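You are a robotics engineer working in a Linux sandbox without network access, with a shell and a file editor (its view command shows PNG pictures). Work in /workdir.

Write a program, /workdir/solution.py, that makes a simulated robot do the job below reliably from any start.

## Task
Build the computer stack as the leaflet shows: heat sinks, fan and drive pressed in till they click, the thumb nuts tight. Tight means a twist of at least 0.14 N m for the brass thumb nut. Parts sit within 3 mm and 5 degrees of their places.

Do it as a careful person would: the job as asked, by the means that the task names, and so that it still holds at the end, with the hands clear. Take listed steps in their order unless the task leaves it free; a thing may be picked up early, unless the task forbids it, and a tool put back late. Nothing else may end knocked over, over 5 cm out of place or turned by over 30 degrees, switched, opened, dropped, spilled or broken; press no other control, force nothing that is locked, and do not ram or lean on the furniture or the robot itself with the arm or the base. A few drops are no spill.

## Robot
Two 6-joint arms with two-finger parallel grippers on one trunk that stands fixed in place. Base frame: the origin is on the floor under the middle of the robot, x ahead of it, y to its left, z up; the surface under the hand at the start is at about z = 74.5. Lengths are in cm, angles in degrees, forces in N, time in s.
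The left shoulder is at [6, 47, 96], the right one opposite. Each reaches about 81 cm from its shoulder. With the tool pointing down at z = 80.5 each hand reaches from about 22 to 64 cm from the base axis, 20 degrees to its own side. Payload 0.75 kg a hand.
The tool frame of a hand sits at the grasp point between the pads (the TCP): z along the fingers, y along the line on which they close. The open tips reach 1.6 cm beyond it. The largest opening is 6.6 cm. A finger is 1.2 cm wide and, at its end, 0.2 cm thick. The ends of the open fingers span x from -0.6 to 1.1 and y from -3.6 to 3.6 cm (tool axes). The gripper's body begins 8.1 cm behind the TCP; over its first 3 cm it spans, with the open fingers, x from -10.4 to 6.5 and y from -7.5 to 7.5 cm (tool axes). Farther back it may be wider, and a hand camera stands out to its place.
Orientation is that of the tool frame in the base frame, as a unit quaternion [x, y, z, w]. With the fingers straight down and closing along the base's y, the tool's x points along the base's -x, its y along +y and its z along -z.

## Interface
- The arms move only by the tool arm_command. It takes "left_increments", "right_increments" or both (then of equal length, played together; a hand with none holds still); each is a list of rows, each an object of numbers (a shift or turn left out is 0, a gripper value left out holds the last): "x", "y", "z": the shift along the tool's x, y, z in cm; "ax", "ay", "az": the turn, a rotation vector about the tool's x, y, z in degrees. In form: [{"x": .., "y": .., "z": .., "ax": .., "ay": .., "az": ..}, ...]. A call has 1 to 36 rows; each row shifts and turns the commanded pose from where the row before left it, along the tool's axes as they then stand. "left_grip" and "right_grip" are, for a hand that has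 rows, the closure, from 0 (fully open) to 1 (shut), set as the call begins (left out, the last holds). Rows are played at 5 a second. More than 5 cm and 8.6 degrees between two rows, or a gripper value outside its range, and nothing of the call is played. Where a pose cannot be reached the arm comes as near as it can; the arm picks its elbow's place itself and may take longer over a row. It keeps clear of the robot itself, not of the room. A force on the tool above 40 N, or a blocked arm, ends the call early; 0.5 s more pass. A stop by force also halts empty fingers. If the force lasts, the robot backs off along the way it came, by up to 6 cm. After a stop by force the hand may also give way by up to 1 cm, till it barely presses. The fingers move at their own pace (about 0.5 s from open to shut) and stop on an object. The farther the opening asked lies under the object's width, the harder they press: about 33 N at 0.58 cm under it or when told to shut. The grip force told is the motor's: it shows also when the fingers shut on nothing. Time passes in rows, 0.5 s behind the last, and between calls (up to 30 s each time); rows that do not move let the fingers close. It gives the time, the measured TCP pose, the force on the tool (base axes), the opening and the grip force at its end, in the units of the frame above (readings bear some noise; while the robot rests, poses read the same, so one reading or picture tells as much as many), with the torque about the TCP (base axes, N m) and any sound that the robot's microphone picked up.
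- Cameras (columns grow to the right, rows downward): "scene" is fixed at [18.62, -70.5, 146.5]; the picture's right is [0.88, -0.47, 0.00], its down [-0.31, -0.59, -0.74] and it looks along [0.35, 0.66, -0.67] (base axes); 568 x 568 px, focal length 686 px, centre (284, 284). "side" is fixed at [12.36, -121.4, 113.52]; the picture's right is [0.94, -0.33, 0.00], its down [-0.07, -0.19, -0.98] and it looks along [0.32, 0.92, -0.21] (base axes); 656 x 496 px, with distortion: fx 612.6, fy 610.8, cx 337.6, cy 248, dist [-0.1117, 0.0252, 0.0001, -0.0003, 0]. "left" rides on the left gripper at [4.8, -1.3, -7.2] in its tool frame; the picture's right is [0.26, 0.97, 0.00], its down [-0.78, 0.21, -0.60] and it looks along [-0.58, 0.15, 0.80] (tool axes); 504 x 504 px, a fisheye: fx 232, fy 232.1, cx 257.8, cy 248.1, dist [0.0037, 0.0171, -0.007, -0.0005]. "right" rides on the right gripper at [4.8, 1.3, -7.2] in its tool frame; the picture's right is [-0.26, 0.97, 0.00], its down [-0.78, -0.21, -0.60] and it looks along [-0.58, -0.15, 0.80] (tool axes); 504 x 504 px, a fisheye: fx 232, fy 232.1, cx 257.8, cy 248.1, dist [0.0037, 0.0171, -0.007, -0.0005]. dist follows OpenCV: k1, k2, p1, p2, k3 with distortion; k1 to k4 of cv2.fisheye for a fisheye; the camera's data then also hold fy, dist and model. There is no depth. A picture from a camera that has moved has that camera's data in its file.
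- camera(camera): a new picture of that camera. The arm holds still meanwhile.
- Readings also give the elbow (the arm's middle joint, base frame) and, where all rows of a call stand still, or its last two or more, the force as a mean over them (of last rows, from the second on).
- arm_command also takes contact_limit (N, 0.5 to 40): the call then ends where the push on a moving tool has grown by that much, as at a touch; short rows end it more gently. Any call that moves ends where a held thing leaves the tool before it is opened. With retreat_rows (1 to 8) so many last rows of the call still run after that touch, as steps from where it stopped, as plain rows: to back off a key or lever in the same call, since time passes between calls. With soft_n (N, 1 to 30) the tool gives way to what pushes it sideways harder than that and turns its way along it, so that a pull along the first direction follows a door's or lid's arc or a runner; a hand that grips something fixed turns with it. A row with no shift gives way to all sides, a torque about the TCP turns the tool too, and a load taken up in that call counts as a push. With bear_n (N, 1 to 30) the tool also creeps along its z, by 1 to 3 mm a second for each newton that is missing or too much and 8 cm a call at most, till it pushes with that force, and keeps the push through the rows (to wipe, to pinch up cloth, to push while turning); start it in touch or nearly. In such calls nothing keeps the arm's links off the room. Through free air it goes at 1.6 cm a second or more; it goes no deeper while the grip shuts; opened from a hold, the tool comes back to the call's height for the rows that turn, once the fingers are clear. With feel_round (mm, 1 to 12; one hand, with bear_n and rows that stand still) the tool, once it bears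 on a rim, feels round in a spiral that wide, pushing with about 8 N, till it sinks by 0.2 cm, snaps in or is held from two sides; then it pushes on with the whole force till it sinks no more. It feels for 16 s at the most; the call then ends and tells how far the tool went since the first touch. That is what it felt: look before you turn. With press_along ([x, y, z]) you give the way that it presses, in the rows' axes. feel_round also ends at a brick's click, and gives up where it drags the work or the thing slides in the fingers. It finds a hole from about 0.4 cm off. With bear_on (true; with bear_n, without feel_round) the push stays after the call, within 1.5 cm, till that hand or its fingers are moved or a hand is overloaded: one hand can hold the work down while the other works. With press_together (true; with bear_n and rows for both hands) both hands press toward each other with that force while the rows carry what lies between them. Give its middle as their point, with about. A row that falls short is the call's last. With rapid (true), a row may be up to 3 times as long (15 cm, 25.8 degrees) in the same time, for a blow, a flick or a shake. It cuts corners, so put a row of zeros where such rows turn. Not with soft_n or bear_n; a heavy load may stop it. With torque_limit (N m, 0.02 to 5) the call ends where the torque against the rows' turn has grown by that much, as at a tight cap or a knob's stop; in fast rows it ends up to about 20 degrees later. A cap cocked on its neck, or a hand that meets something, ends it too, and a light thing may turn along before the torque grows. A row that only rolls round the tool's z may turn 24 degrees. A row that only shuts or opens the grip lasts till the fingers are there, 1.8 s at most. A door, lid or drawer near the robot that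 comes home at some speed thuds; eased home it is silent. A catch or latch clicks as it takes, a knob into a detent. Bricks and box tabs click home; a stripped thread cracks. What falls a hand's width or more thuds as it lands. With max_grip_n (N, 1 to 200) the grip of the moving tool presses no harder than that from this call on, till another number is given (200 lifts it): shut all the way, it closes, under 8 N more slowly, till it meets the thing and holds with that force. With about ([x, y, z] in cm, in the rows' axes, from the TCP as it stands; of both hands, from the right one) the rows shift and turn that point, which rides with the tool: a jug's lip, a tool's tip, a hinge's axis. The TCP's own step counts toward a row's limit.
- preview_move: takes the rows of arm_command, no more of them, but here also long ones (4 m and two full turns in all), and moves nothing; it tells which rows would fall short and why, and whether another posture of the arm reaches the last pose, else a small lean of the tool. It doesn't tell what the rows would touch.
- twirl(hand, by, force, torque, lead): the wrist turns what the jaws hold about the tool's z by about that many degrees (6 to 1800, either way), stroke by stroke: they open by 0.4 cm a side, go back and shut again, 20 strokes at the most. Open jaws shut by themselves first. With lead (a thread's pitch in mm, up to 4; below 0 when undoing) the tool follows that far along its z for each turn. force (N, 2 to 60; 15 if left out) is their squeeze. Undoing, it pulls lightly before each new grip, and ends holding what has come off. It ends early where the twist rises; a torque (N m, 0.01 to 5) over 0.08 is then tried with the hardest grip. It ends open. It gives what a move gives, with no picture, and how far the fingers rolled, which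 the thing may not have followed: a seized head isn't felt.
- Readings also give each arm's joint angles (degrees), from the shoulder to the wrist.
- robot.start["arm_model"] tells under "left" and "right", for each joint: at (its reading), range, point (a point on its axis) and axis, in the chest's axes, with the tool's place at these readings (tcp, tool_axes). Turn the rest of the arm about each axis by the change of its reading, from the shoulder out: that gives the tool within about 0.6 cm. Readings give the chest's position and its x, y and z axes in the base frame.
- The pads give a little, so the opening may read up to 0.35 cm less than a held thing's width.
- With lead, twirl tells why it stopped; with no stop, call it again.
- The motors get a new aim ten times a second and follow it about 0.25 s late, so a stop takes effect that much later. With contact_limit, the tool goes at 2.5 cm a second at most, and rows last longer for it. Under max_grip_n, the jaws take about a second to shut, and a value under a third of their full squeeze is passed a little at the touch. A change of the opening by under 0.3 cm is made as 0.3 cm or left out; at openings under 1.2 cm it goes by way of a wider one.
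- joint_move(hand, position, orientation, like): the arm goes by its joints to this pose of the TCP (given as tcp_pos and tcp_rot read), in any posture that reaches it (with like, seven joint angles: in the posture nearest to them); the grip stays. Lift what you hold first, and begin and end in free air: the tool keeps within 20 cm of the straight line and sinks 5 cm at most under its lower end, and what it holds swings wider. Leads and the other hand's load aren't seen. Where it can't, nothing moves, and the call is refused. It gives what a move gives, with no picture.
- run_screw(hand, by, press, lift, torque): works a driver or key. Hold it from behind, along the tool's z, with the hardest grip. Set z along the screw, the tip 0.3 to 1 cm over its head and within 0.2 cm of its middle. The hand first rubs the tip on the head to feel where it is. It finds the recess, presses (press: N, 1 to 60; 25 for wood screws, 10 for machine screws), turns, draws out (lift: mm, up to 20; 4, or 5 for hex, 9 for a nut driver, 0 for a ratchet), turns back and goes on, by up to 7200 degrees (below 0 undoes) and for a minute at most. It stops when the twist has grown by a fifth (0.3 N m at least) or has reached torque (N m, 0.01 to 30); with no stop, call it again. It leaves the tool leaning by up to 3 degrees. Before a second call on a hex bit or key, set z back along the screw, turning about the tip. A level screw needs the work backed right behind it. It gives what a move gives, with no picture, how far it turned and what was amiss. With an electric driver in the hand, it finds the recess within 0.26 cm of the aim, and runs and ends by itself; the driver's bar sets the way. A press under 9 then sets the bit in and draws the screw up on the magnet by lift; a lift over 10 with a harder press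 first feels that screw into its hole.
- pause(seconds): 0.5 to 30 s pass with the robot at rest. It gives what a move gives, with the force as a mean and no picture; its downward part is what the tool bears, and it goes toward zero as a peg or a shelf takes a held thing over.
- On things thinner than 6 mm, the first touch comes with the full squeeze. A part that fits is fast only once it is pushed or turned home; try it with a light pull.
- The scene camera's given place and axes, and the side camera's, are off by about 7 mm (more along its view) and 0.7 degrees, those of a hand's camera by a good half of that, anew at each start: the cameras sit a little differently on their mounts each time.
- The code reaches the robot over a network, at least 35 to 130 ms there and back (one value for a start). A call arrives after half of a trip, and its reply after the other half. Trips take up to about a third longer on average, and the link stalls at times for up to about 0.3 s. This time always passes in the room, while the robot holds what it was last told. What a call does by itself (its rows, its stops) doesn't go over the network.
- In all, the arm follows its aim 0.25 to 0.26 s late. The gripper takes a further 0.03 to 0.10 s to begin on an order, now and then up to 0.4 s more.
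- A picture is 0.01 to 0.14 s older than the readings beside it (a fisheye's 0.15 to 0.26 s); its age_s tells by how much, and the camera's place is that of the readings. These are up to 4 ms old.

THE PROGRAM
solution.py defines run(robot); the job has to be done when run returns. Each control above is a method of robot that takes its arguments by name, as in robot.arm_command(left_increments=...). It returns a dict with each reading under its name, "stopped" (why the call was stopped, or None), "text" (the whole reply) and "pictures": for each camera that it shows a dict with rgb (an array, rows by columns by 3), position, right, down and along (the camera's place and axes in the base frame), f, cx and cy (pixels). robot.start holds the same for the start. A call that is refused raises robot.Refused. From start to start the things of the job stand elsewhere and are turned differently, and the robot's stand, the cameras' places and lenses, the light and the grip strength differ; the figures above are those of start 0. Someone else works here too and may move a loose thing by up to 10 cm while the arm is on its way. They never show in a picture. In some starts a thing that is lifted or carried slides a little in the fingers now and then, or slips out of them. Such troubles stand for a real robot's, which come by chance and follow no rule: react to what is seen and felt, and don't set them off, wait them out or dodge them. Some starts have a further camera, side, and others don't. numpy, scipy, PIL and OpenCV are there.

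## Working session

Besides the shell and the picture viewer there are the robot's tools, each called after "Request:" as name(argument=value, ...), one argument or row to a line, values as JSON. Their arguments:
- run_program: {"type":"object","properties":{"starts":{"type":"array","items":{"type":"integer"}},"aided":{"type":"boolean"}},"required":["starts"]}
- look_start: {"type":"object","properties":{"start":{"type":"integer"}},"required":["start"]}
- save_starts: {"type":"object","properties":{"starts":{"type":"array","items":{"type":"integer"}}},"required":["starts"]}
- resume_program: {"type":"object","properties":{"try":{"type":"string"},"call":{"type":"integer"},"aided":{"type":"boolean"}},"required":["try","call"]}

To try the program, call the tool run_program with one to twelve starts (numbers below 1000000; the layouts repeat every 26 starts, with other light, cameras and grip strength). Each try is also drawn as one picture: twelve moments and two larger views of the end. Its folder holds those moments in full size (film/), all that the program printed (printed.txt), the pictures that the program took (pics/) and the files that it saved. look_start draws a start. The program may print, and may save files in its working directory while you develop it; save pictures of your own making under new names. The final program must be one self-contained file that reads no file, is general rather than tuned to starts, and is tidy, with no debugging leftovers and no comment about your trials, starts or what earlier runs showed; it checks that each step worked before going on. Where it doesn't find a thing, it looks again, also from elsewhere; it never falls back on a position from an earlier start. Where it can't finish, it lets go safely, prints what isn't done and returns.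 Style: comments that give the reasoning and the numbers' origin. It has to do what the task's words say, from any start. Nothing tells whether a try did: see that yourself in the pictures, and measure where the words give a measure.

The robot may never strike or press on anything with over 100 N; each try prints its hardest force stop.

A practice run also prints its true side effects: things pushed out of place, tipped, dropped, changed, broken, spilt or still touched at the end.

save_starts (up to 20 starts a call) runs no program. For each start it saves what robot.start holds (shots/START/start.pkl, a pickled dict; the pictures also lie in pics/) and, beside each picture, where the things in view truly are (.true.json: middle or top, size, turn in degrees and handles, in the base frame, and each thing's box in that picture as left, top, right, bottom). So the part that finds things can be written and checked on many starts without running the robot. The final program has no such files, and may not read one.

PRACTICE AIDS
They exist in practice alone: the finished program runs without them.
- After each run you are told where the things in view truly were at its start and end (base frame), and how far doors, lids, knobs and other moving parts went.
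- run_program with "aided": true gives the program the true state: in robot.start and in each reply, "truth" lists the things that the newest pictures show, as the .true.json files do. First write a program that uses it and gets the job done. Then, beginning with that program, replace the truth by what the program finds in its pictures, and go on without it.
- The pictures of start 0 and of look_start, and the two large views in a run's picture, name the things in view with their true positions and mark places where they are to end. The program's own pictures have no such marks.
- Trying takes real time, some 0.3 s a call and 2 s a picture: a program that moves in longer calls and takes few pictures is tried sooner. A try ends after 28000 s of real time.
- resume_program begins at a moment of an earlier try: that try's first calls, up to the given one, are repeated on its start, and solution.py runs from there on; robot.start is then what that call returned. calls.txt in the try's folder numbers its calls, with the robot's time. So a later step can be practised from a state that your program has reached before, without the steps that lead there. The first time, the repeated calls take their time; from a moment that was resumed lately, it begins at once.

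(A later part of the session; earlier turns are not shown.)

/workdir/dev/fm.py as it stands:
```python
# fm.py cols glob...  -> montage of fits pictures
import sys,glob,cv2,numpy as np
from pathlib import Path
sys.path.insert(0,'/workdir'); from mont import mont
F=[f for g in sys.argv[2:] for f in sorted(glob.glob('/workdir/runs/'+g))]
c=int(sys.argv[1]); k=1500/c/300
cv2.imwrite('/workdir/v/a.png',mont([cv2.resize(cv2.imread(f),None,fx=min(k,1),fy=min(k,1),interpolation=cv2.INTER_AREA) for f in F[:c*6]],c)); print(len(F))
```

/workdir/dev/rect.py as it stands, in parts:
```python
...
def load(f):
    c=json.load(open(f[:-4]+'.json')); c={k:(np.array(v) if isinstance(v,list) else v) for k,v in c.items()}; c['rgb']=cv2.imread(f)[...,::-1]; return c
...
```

Request:
resume_program(
  try="013_start21",
  call=670,
  aided=true,
)

```text
start 21: the program ran to its end; ended at 1405 s after 200 calls; force stops 3, the hardest at 50 N; side effects: st nut3 on the floor; picture: runs/016_start21/film.png
truly, at the start (base frame, cm): stack frame middle [47.5, 13.3, 78.2], turned -98.0 degrees; main board middle [33.2, 41.8, 75.4], turned 178.0 degrees; add-on board middle [46.4, 33.5, 76.2], turned -90.0 degrees; vented top panel middle [55.6, 33.6, 75.8], turned -90.0 degrees; long spacer middle [61.2, 9.0, 76.0], turned 35.0 degrees; short spacer middle [35.5, -22.4, 75.6], turned -159.0 degrees; long spacer middle [60.7, -15.1, 76.0], turned 35.0 degrees; short spacer middle [63.0, -18.6, 75.6], turned -16.0 degrees; long spacer middle [32.9, -5.8, 76.0], turned -36.0 degrees; short spacer middle [30.3, -11.9, 75.6], turned -151.0 degrees; long spacer middle [46.3, 2.0, 76.0], turned 61.0 degrees; short spacer middle [35.7, -18.7, 75.6], turned 8.0 degrees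; large heat sink middle [31.0, 17.5, 75.3], turned -165.0 degrees; small heat sink middle [53.5, -23.8, 75.2], turned 4.0 degrees; small fan middle [37.0, 16.5, 75.1], turned -101.0 degrees; finned drive middle [61.1, 13.7, 75.1], turned 77.0 degrees
truly, at the end (base frame, cm): stack frame middle [49.5, 14.5, 78.2], turned -88.0 degrees; main board middle [49.4, 14.5, 77.1], turned -88.0 degrees; add-on board middle [49.5, 14.6, 79.1], turned -88.0 degrees; vented top panel middle [49.5, 14.5, 81.1], turned -88.0 degrees; long spacer middle [51.9, 9.0, 77.1], turned 48.0 degrees; short spacer middle [51.9, 9.0, 79.8], turned 7.0 degrees; long spacer middle [47.0, 20.1, 77.1], turned 123.0 degrees; short spacer middle [47.0, 20.0, 79.9], turned -7.0 degrees; long spacer middle [47.5, 8.8, 77.1], turned -27.0 degrees; short spacer middle [47.5, 8.8, 79.8], turned 3.0 degrees; small heat sink middle [49.7, 11.4, 77.3], turned -178.0 degrees; small fan middle [49.4, 16.9, 79.5], turned 92.0 degrees; finned drive middle [49.6, 11.9, 79.4], turned -88.0 degrees; brass thumb nut middle [43.8, 7.3, 75.1], turned 126.0 degrees; brass thumb nut middle [59.4, -5.6, 75.1], turned -124.0 degrees; brass thumb nut middle [47.0, 20.0, 81.9], turned 10.0 degrees
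  []
 fine t1232 q7 146.4 d[-0.16 -0.07 -0.28] w1.75 g29.7 F[-0.6, 0.0, 0.8] Tz 0.08  []
 fine t1233 q7 138.3 d[-0.19 -0.08 -0.29] w1.75 g30.0 F[3.3, -2.0, 4.8] Tz 0.03  []
 fine t1234 q7 130.4 d[-0.23 -0.09 -0.27] w1.75 g29.9 F[3.3, -1.7, 5.7] Tz 0.04  []
 fine t1235 q7 122.4 d[-0.27 -0.09 -0.27] w1.75 g29.3 F[-2.6, 1.0, 1.8] Tz 0.04  []
 fine t1236 q7 114.4 d[-0.29 -0.11 -0.27] w1.75 g30.0 F[-3.7, 1.2, 1.4] Tz 0.08  []
 fine t1237 q7 106.7 d[-0.31 -0.11 -0.27] w1.75 g29.9 F[-0.5, -0.8, 5.0] Tz 0.04  []
 fine t1238 q7 98.6 d[-0.34 -0.1  -0.27] w1.75 g30.0 F[1.3, -0.3, 4.1] Tz 0.07  []
 fine t1239 q7 90.3 d[-0.4  -0.08 -0.28] w1.75 g29.6 F[-5.5, 2.1, 1.1] Tz 0.04  []
 fine t1240 q7 82.5 d[-0.41 -0.06 -0.28] w1.75 g29.5 F[-1.6, 0.4, 3.8] Tz 0.11  []
 fine t1241 q7 74.4 d[-0.45 -0.04 -0.29] w1.75 g29.5 F[-4.2, 2.3, 1.3] Tz 0.08  []
 fine t1242 q7 66.5 d[-0.46 -0.   -0.29] w1.75 g29.9 F[-5.3, 2.4, 1.0] Tz 0.11  []
 fine t1243 q7 58.6 d[-0.47  0.02 -0.29] w1.75 g29.7 F[-8.9, 4.4, 1.4] Tz 0.1  []
 fine t1244 q7 50.4 d[-0.48  0.06 -0.29] w1.75 g29.4 F[-9.0, 4.4, 2.6] Tz 0.06  []
 fine t1245 q7 42.3 d[-0.48  0.1  -0.31] w1.75 g29.5 F[-4.4, 2.8, 5.3] Tz 0.08  []
end nut z -0.19 xy [-0.13 -0.17] sup 0.59 intool [-0.39 -0.12  4.96]
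the frame isn't where it was
the arm was stopped
the fingers didn't get down round the thumb nut
the arm was stopped
the arm was stopped
load [0.01 0.   2.  ]
down t1341 q7 153.6 d[-0.14  0.03  0.08] w6.6 g0.1 F[1.2, -0.4, 2.2] Tz -0.07  []
twirl t1345 q7 153.6 d[-0.22  0.15 -0.15] w0.0 g0.8 F[-1.0, 1.0, 2.8] Tz 0.01 the jaws are shut, and hold nothing [] 0]] | stops so far: 3, the hardest at 50 N | fingers rolled: 0.0 | strokes: 0 | stopped: the jaws are shut, and hold nothing nut z 0.15 xy [0. 0.] sup 0.00 intool [12.95  5.64  1.6 ]
twirl t1398 q7 13.1 d[-23.17  21.59  16.88] w0.0 g1.0 F[1.6, -1.0, -0.3] Tz -0.01 the jaws are shut, and hold nothing [] 0]] | stops so far: 3, the hardest at 50 N | fingers rolled: 0.0 | strokes: 0 | stopped: the jaws are shut, and hold nothing nut z 0.14 xy [-0.  0.] sup 0.03 intool [-24.24 -35.49  18.71]
twirl t1401 q7 13.1 d[-23.18  21.59  16.88] w0.0 g0.8 F[1.4, -0.1, 1.0] Tz -0.02 the jaws are shut, and hold nothing [] 0]] | stops so far: 3, the hardest at 50 N | fingers rolled: 0.0 | strokes: 0 | stopped: the jaws are shut, and hold nothing nut z 0.16 xy [-0.  0.] sup 0.02 intool [-24.26 -35.49  18.68]
end nut z 0.15 xy [0. 0.] sup 0.00 intool [-24.14 -35.57  21.97]
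calls 871 sim 1405 real 588 cpu 46
```

```bash
cd /workdir; head -40 runs/016_start21/printed.txt | cut -c1-190; awk '$1>=795' runs/016*21*/notes.txt | grep -v "^right\|^chest" | cut -c1-200 | head -70
```

```text
load [ 0.05 -0.    1.92]
down t1161 q7 153.6 d[-0.01 -0.    0.58] w1.75 g30.8 F[-0.3, 0.7, 14.3] Tz 0.01  []
 roll t1163 q7 54.3 d[-0.08 -0.02  0.39] w1.82 g9.8 F[-5.0, 2.8, 8.8] Tz 0.07  []
 roll t1164 q7 -46.0 d[-0.03  0.09  0.34] w1.82 g9.0 F[-2.6, 2.5, 9.7] Tz 0.0  []
 roll t1166 q7 -145.6 d[0.05 0.03 0.3 ] w1.82 g9.8 F[-0.6, 0.1, 6.9] Tz -0.01  []
0 nut z 0.49 xy [ 0.01 -0.01] sup 0.44 intool [ 0.13 -0.16  1.2 ] t1171 q7 153.6 d[-0.2  -0.01 -0.23] w2.71 g0.1 F[-0.6, 0.4, 0.3] Tz 0.02  []
 roll t1174 q7 54.4 d[-0.12  0.1  -0.26] w1.82 g8.0 F[0.8, 0.3, 0.5] Tz -0.02  []
 roll t1176 q7 -45.7 d[-0.23  0.05 -0.26] w1.82 g7.9 F[0.5, -0.5, 1.1] Tz 0.03  []
 roll t1178 q7 -145.7 d[-0.24  0.08 -0.27] w1.82 g8.1 F[-1.0, 1.5, 2.9] Tz 0.07  []
1 nut z 0.51 xy [-0.04 -0.09] sup 0.39 intool [-0.03 -0.31  1.15] t1182 q7 153.2 d[-0.31 -0.15 -0.26] w2.71 g0.0 F[-3.6, 0.6, 2.0] Tz -0.01  []
 roll t1186 q7 54.2 d[-0.31  0.05 -0.27] w1.82 g7.8 F[-2.8, 2.3, 0.3] Tz 0.01  []
 roll t1188 q7 -45.5 d[-0.25  0.17 -0.29] w1.82 g8.1 F[-1.6, 0.5, 3.0] Tz 0.05  []
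 roll t1189 q7 -145.5 d[-0.16  0.1  -0.28] w1.82 g8.3 F[-2.9, 0.6, -0.5] Tz 0.03  []
2 nut z 0.50 xy [ 0.03 -0.11] sup 0.30 intool [ 0.08 -0.18  1.14] t1193 q7 153.3 d[-0.29 -0.07 -0.28] w2.71 g0.1 F[0.8, -1.2, 1.9] Tz -0.06  []
 roll t1197 q7 54.6 d[-0.34  0.05 -0.28] w1.82 g7.8 F[-1.8, 0.8, 1.1] Tz 0.08  []
 roll t1199 q7 -45.3 d[-0.28  0.22 -0.25] w1.82 g8.1 F[-4.0, 2.1, 2.4] Tz 0.12  []
 roll t1200 q7 -145.4 d[-0.09  0.11 -0.25] w1.82 g8.2 F[2.9, -0.2, 2.7] Tz 0.03  []
3 nut z 0.54 xy [ 0.03 -0.06] sup 0.27 intool [ 0.05 -0.37  1.1 ] t1205 q7 153.3 d[-0.39 -0.19 -0.28] w2.71 g0.2 F[-3.5, 1.7, 1.7] Tz -0.03  []
 roll t1208 q7 54.4 d[-0.34  0.06 -0.27] w1.82 g7.5 F[-3.8, 2.2, -0.3] Tz 0.12  []
 roll t1210 q7 -45.5 d[-0.27  0.23 -0.25] w1.82 g7.6 F[-3.2, 2.5, 1.6] Tz 0.04  []
 roll t1212 q7 -145.6 d[-0.14  0.13 -0.26] w1.82 g7.8 F[2.5, -1.4, 2.1] Tz 0.1  []
4 nut z 0.33 xy [ 0.04 -0.11] sup 0.32 intool [-0.09 -0.31  1.33] t1216 q7 153.5 d[-0.31 -0.29 -0.26] w2.71 g0.1 F[-0.1, -0.7, 2.1] Tz 0.02  []
 roll t1220 q7 54.3 d[-0.44  0.03 -0.28] w1.82 g7.3 F[0.3, 0.0, 4.4] Tz 0.07  []
 roll t1222 q7 -45.4 d[-0.25  0.28 -0.27] w1.82 g7.1 F[-2.6, 2.6, 3.8] Tz 0.09  []
 roll t1223 q7 -145.6 d[-0.11  0.17 -0.25] w1.82 g7.2 F[-2.5, 2.1, 0.3] Tz 0.02  []
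5 nut z 0.33 xy [-0.   -0.08] sup 0.28 intool [-0.03 -0.31  1.34] t1228 q7 153.7 d[-0.31 -0.2  -0.25] w2.71 g0.5 F[1.8, -0.6, 1.2] Tz 0.04  []
 fine t1232 q7 146.4 d[-0.16 -0.07 -0.28] w1.75 g29.7 F[-0.6, 0.0, 0.8] Tz 0.08  []
 fine t1233 q7 138.3 d[-0.19 -0.08 -0.29] w1.75 g30.0 F[3.3, -2.0, 4.8] Tz 0.03  []
 fine t1234 q7 130.4 d[-0.23 -0.09 -0.27] w1.75 g29.9 F[3.3, -1.7, 5.7] Tz 0.04  []
 fine t1235 q7 122.4 d[-0.27 -0.09 -0.27] w1.75 g29.3 F[-2.6, 1.0, 1.8] Tz 0.04  []
 fine t1236 q7 114.4 d[-0.29 -0.11 -0.27] w1.75 g30.0 F[-3.7, 1.2, 1.4] Tz 0.08  []
 fine t1237 q7 106.7 d[-0.31 -0.11 -0.27] w1.75 g29.9 F[-0.5, -0.8, 5.0] Tz 0.04  []
 fine t1238 q7 98.6 d[-0.34 -0.1  -0.27] w1.75 g30.0 F[1.3, -0.3, 4.1] Tz 0.07  []
 fine t1239 q7 90.3 d[-0.4  -0.08 -0.28] w1.75 g29.6 F[-5.5, 2.1, 1.1] Tz 0.04  []
 fine t1240 q7 82.5 d[-0.41 -0.06 -0.28] w1.75 g29.5 F[-1.6, 0.4, 3.8] Tz 0.11  []
 fine t1241 q7 74.4 d[-0.45 -0.04 -0.29] w1.75 g29.5 F[-4.2, 2.3, 1.3] Tz 0.08  []
 fine t1242 q7 66.5 d[-0.46 -0.   -0.29] w1.75 g29.9 F[-5.3, 2.4, 1.0] Tz 0.11  []
 fine t1243 q7 58.6 d[-0.47  0.02 -0.29] w1.75 g29.7 F[-8.9, 4.4, 1.4] Tz 0.1  []
 fine t1244 q7 50.4 d[-0.48  0.06 -0.29] w1.75 g29.4 F[-9.0, 4.4, 2.6] Tz 0.06  []
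 fine t1245 q7 42.3 d[-0.48  0.1  -0.31] w1.75 g29.5 F[-4.4, 2.8, 5.3] Tz 0.08  []
795 t1266 track frame sup 0.68 exp 348 sur 64 False
796 t1273 move left [-0.12  0.09  0.13] 0.00 [6.1, -1.7, 1.8] 1.75
797 t1278 move right [-0.06 -0.05 -0.14] 0.00 [-7.0, -8.5, 2.6] 6.60
798 t1278 track thumb nut sup 0.64 exp 48 sur 4 True
798 t1278 track thumb nut sup 0.67 exp 48 sur 2 True
798 t1278 grasp right thumb nut [55.71 -1.2  75.1 ] 17.26 37.98
799 t1280 move right [-0.03  0.08  0.04] 0.00 [-7.6, -8.2, 4.5] 3.10
800 t1281 move right [ 0.06  0.12 -0.02] 0.00 [-9.7, -8.8, 4.1] 3.10
801 t1282 move right [ 0.1  -0.09  0.14] 0.00 [1.6, 1.7, 3.2] 3.10
802 t1284 closed 1.75 1.90 [0.04 0.04 0.03][-0.2  0.   0.2]
803 t1285 move right [-0.12 -0.16 -0.55] 0.00 [7.7, 7.0, -6.9] 1.75
804 t1285 load thumb nut sup 0.56 exp 27 sur 1 (0.56 0.60) [-0.06  0.02  0.02][ 0.1  1.1 -0.1] [0.58 0.01 2.04]
805 t1290 move right [ 0.09  0.11 -0.08] 0.00 [-5.8, -11.8, 2.5] 1.75
806 t1290 load thumb nut sup 0.62 exp 27 sur 0 (0.62 0.67) [ 0.02  0.   -0.02][-0.1 -0.5  0.1] [0.58 0.02 2.03]
807 t1292 move right [0.09 0.03 0.08] 0.00 [-6.5, -12.4, 4.0] 1.75
808 t1293 move right [ 0.09 -0.07  0.  ] 0.00 [-5.4, -9.7, 6.7] 1.75
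809 t1294 move right [-0.  0.  0.] 0.00 [-0.1, -1.7, -0.1] 1.75
811 t1297 move right [-0.19 -0.07 -0.58] 0.00 [4.6, 8.8, -6.9] 2.94
812 t1303 move right [-0.35  0.02 -0.33] 0.00 [5.7, 2.5, 1.1] 2.94
813 t1307 call arm_command stopped in row 19 (left hand): the force on the tool passed its limit at 40 N (the readings are from after the stop); the commanded pose is now the measured one heard: thud,
813 t1307 move left [0.5  0.72 1.57] 0.00 [9.4, -9.1, 4.6] 6.57
814 t1309 call arm_command None stops so far: 1, the hardest at 40 N
814 t1309 move left [-0.1   0.13 -0.44] 0.00 [1.0, -0.2, -5.2] 6.57
815 t1310 call joint_move None stops so far: 1, the hardest at 40 N
816 t1312 call arm_command None stops so far: 1, the hardest at 40 N
816 t1312 move left [-0.51 -0.57  0.26] 0.00 [-2.1, -2.5, 10.9] 6.53
817 t1312 track thumb nut sup 0.79 exp 16 sur 6 True
817 t1312 grasp left thumb nut [44.32  7.03 75.1 ] 0.00 0.01
818 t1313 call arm_command None stops so far: 1, the hardest at 40 N
818 t1313 move left [-0.07  0.32 -0.27] 0.00 [-13.8, 12.5, 0.6] 3.14
819 t1314 call arm_command None stops so far: 1, the hardest at 40 N
819 t1314 move left [-0.62 -0.71  0.54] 0.00 [-10.7, 7.0, 10.3] 3.14
820 t1316 call arm_command None stops so far: 1, the hardest at 40 N
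820 t1316 move left [-0.8  -1.18  1.1 ] 0.00 [-8.4, -0.1, 22.1] 3.14
821 t1318 call arm_command None stops so far: 1, the hardest at 40 N
821 t1318 move left [ 1.49  1.99 -2.76] 0.00 [0.9, 0.2, -5.6] 3.14
822 t1319 call joint_move None stops so far: 1, the hardest at 40 N
823 t1320 call arm_command stopped in row 4 (left hand): the force on the tool passed its limit at 48 N (the readings are from after the stop); the commanded pose is now the measured one stops so far:
823 t1320 move left [1.79 0.42 3.41] 0.00 [4.3, -5.3, 3.0] 6.60
824 t1322 call arm_command None stops so far: 2, the hardest at 48 N
824 t1322 move left [ 0.01 -0.05 -0.41] 0.00 [-0.1, 0.6, -4.8] 6.60
825 t1322 call joint_move None stops so far: 2, the hardest at 48 N
826 t1324 call arm_command stopped in row 5 (left hand): the force on the tool passed its limit at 50 N (the readings are from after the stop); the commanded pose is now the measured one stops so far:
826 t1324 move left [2.02 0.64 3.45] 0.00 [3.6, -4.6, 2.6] 6.60
827 t1326 call arm_command None stops so far: 3, the hardest at 50 N
827 t1326 move left [-0.01  0.06 -0.56] 0.00 [0.5, -0.3, -4.7] 6.60
828 t1326 call joint_move None stops so far: 3, the hardest at 50 N
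829 t1333 call arm_command None stops so far: 3, the hardest at 50 N
829 t1333 move left [ 0.36  0.53 -0.5 ] 0.00 [11.5, -6.7, -3.2] 6.60
830 t1334 call arm_command None stops so far: 3, the hardest at 50 N
830 t1334 move left [ 0.35  0.46 -0.16] 0.00 [-2.9, 0.9, -3.9] 6.60
831 t1335 call arm_command None stops so far: 3, the hardest at 50 N
831 t1335 move left [0.24 0.11 0.12] 0.00 [2.7, -1.4, 2.1] 6.60
832 t1336 call arm_command None stops so far: 3, the hardest at 50 N
832 t1336 move left [ 0.06  0.01 -0.22] 0.00 [1.7, -0.9, 3.7] 6.60
833 t1337 call arm_command None stops so far: 3, the hardest at 50 N
833 t1337 move left [-0.17 -0.03 -0.08] 0.00 [9.9, -5.7, -4.2] 6.60
834 t1338 call arm_command None stops so far: 3, the hardest at 50 N
834 t1338 move left [-0.05 -0.09 -0.03] 0.00 [3.5, -1.8, -1.8] 6.60
835 t1339 call arm_command None stops so far: 3, the hardest at 50 N
835 t1339 move left [ 0.02 -0.02 -0.06] 0.00 [8.0, -5.4, -0.7] 6.60
835 t1339 settle 5 0.03 [ 0.02 -0.02 -0.06]
836 t1341 call arm_command None stops so far: 3, the hardest at 50 N
836 t1341 move left [-0.14  0.03 -0.02] 0.00 [1.2, -0.4, 2.2] 6.60
837 t1345 call twirl the jaws are shut, and hold nothing stops so far: 3, the hardest at 50 N | fingers rolled: 0.0 | strokes: 0 | stopped: the jaws are shut, and hold nothing
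839 t1351 call arm_command None stops so far: 3, the hardest at 50 N
839 t1351 move left [ 0.05  0.03 -0.05] 0.00 [0.9, 0.2, -5.5] 6.60
841 t1355 call arm_command None stops so far: 3, the hardest at 50 N
841 t1355 move left [-0.18 -0.08  0.22] 0.00 [8.2, -3.0, 0.9] 6.60
843 t1357 call arm_command None stops so far: 3, the hardest at 50 N
```

```bash
cd /workdir; python dev/fm.py 6 '016_start21/fits/07[1-9]*' '016_start21/fits/08[0-3]*'
```

```text
19
```

View /workdir/v/a.png

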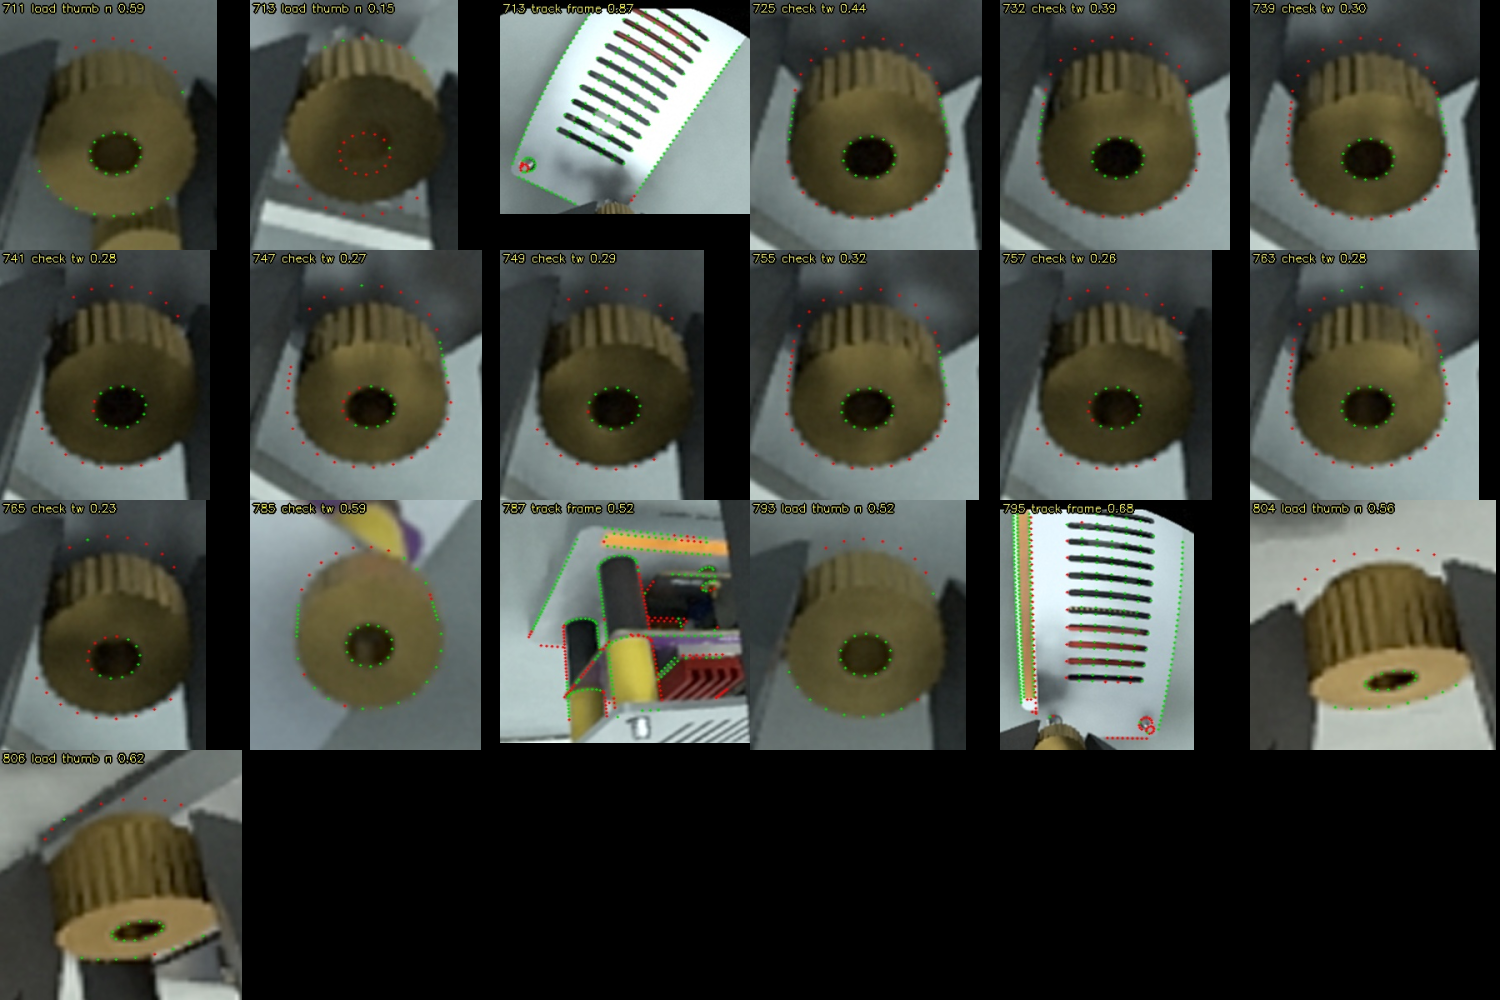

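```bash
cd /workdir
for r in 013_start2 013_start17 013_start21; do echo $r; grep -h " gap \| check \|snap" runs/$r/notes.txt | grep -v "thumb" | awk '{ if ($3=="call") printf " SNAP"; else if ($3=="check") printf " | chk %s\n", substr($0,index($0,"sup")); else {printf " %s:%s/%s", substr($4,1,5), $(NF-1), $NF} }' | sed 's/ sur [0-9]*//' | cut -c1-170; done
```

```text
013_start2
 main:0.15/0.50 main:0.14/4 | chk sup 0.85 exp 289 [0.01 0.06 0.02][0.4 0.3 0. ]
 large:0.36/0.50 large:0.35/4 large:0.34/10 SNAP large:0.24/18 large:0.24/26 | chk sup 0.85 exp 59 [-0.02  0.12  0.14][-0.  -0.3 -0.1]
 small:0.24/0.50 small:0.21/4 small:0.14/10 small:0.13/18 small:0.04/26 | chk sup 0.65 exp 30 [-0.12  0.01  0.1 ][ 0.1 -0.3 -0.6]
 long:5.85/6.27 long:5.91/6.27 long:5.29/6.27 long:-0.19/4 | chk sup 0.77 exp 43 [-0.3  -0.09 -0.  ][ 0.4 -0.5  0. ]
 long:5.40/6.27 long:-0.09/4 | chk sup 0.79 exp 42 [ 0.19 -0.05 -0.05][-0.1  0.2 -0. ]
 long:5.33/6.27 long:-0.12/4 | chk sup 0.82 exp 41 [-0.21 -0.07 -0.02][-0.2 -0.5  0. ]
 long:5.44/6.27 long:-0.07/4 | chk sup 0.81 exp 42 [ 0.15  0.08 -0.01][-0.4  0.1 -0. ]
 add-o:2.48/3.27 add-o:0.08/4 | chk sup 0.81 exp 349 [ 0.    0.02 -0.06][-0.2  0.   0. ]
 fan:0.04/0.40 fan:0.06/4 fan:0.03/10 fan:0.02/18 SNAP fan:-0.03/26 | chk sup 0.82 exp 84 [-0.07 -0.   -0.09][0.2 0.4 0.3]
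013_start17
 main:0.05/0.50 main:0.04/4 | chk sup 0.87 exp 291 [-0.04  0.06  0.  ][0.3 0.5 0. ]
 large:0.27/0.50 large:0.29/4 large:0.25/10 SNAP large:0.16/18 large:0.15/26 | chk sup 0.64 exp 59 [-0.01  0.05  0.15][-0.  -0.1  0.2]
 small:0.21/0.50 small:0.10/4 small:0.09/10 small:0.02/18 small:-0.10/26 | chk sup 0.80 exp 30 [-0.09 -0.    0.09][ 0.3 -0.2 -0.7]
 long:5.54/6.27 long:0.20/4 | chk sup 0.77 exp 44 [-0.25  0.03 -0.06][-0.1 -0.2  0. ]
 long:5.52/6.27 long:-0.13/4 | chk sup 0.77 exp 44 [ 0.   -0.08 -0.21][ 0.2 -1.4  0. ]
 long:5.49/6.27 long:-0.14/4 | chk sup 0.80 exp 42 [-0.18  0.06 -0.06][ 0.1 -0.2 -0. ]
 long:5.33/6.27 long:-0.03/4 | chk sup 0.75 exp 46 [ 0.21  0.02 -0.  ][-0.3  0.6  0. ]
 add-o:2.55/3.27 add-o:0.05/4 | chk sup 0.76 exp 358 [-0.03  0.07 -0.05][-0.9  0.1 -0. ]
 fan:0.10/0.40 fan:0.10/4 fan:0.09/10 fan:0.05/18 SNAP fan:-0.07/26 | chk sup 0.80 exp 84 [ 0.01  0.01 -0.06][0.9 0.5 0.4]
 drive:0.18/0.40 drive:0.01/4 drive:-0.02/10 drive:-0.04/18 SNAP drive:-0.14/26 | chk sup 0.72 exp 76 [-0.05 -0.03  0.03][ 0.1 -0.  -0.6]
 short:2.32/3.11 short:-0.02/4 | chk sup 0.44 exp 38 [ 0.03 -0.07 -0.08][-0.9 -0.2 -0. ]
 short:2.20/3.11 short:-0.08/4 | chk sup 0.42 exp 37 [ 0.06 -0.03 -0.15][ 0.6 -0.2  0. ]
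 short:2.13/3.11 short:-0.13/4 | chk sup 0.64 exp 37 [-0.08  0.04 -0.18][ 0.1  0.3 -0. ]
 short:2.22/3.11 short:-0.04/4 | chk sup 0.60 exp 37 [ 0.12  0.01 -0.15][ 0.  -0.4 -0. ]
 top:0.36/0.91 top:0.07/4 | chk sup 0.74 exp 235 [-0.02  0.   -0.02][-0.5  0.1 -0.1]
013_start21
 main:0.20/0.50 main:0.08/4 | chk sup 0.87 exp 289 [-0.08  0.01 -0.  ][ 0.1  0.4 -0.2]
 large:0.56/0.50 large:0.53/4 large:0.51/10 large:0.51/18 large:0.51/26 SNAP | chk sup 0.79 exp 49 [0.01 0.04 0.09][ 0.  -0.8 -0.1]
 small:0.31/0.50 small:0.26/4 small:0.24/10 small:0.12/18 small:-0.06/26 | chk sup 0.75 exp 29 [-0.08  0.08  0.04][-0.1 -0.2  0.2]
 long:5.91/6.27 long:5.35/6.27 long:-0.18/4 | chk sup 0.76 exp 43 [-0.18 -0.09 -0.11][ 0.3  0.  -0. ]
 long:5.37/6.27 long:-0.15/4 | chk sup 0.83 exp 43 [ 0.11 -0.06 -0.09][-0.2  0.  -0. ]
 long:5.30/6.27 long:-0.20/4 | chk sup 0.74 exp 43 [-0.22 -0.15 -0.01][ 0.1 -0.5 -0. ]
 long:5.34/6.27 long:0.00/4 | chk sup 0.83 exp 43 [ 0.05  0.12 -0.01][-0.3 -0.  -0. ]
 add-o:2.56/3.27 add-o:0.05/4 | chk sup 0.86 exp 326 [-0.08 -0.04 -0.09][-0.2 -0.1  0. ]
 fan:0.06/0.40 fan:0.07/4 fan:0.05/10 fan:0.06/18 fan:0.05/26 | chk sup 0.76 exp 84 [-0.08 -0.03  0.08][ 0.3 -0.   0.2]
 drive:0.12/0.40 drive:0.05/4 drive:-0.12/10 drive:-0.12/18 SNAP drive:-0.28/26 | chk sup 0.76 exp 52 [-0.07 -0.09 -0.1 ][0.7 0.1 0.2]
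 short:2.05/3.11 short:-0.19/4 | chk sup 0.63 exp 38 [-0.04 -0.1  -0.16][-0.2 -0.   0. ]
 short:2.41/3.11 short:0.02/4 | chk sup 0.79 exp 34 [ 0.03 -0.01 -0.22][-0.2 -0.4 -0. ]
 short:2.26/3.11 short:-0.14/4 | chk sup 0.77 exp 39 [-0.15 -0.07 -0.21][ 0.3  0.2 -0. ]
 short:2.67/3.11 short:2.88/3.11 short:2.14/3.11 short:-0.11/4 | chk sup 0.73 exp 38 [ 0.06  0.03 -0.21][ 0.1 -0.2  0. ]
 top:0.39/0.91 top:0.28/4 | chk sup 0.86 exp 246 [-0.05 -0.05 -0.06][-0.2  0.2  0.1]
```

```bash
cd /workdir; python - <<'EOF'
import pickle,collections
for run in ('013_start17','016_start21'):
    log=pickle.load(open(f'/workdir/runs/{run}/log.pkl','rb'))
    print(collections.Counter(str(e[2].get('heard')) for e in log))
print(set(k for e in log for k in e[2]))
print([e[2]['text'][-420:] for e in log if e[0]=='arm_command' and len(e[1].get('left_increments',[]))==3 and 'left_grip' in e[1]][0])
EOF
```

```text
Counter({'None': 725, 'snap': 3})
Counter({'None': 870, 'thud, thud': 1})
{'time', 'strokes', 'right_joint angles', 'left_grip_width', 'left_mean force', 'stopped in row 4 (left hand)', 'stopped in row 5 (left hand)', 'left_tcp_pos', 'stopped', 'left_joint angles', 'right_force', 'chest position', 'left_tcp_rot', 'right_mean force', 'stops so far', 'right_tcp_pos', 'left_grasp_force', 'chest axes', 'right_wrist_torque', 'taken', 'left_force', 'right_grip_width', "right joints allow a turn about the tool's z of", 'stopped in row 19 (left hand)', 'right_grasp_force', "left joints allow a turn about the tool's z of", 'left_wrist_torque', 'right_elbow', 'text', 'arm_model', 'right_tcp_rot', 'truth', 'heard', 'fingers rolled', 'pictures', 'left_elbow'}
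3]
right_force: [0.1, 0.6, -0.2]
right_mean force: [1.46, 0.66, -0.18]
right_wrist_torque: [-0.02, -0.01, -0.02]
right_grip_width: 6.6
right_grasp_force: 0.1
right_joint angles: [28.2, -29.9, 0.0, 130.0, -3.3, 79.8, 26.7]
right_elbow: [-2.61, -51.59, 125.0]
left joints allow a turn about the tool's z of: [330.0, -20.0]
chest position: [0.01, -0.01, 96.0]
chest axes: [[1.0, 0.0, 0.0], [0.0, 1.0, 0.0], [0.0, 0.0, 1.0]]
```

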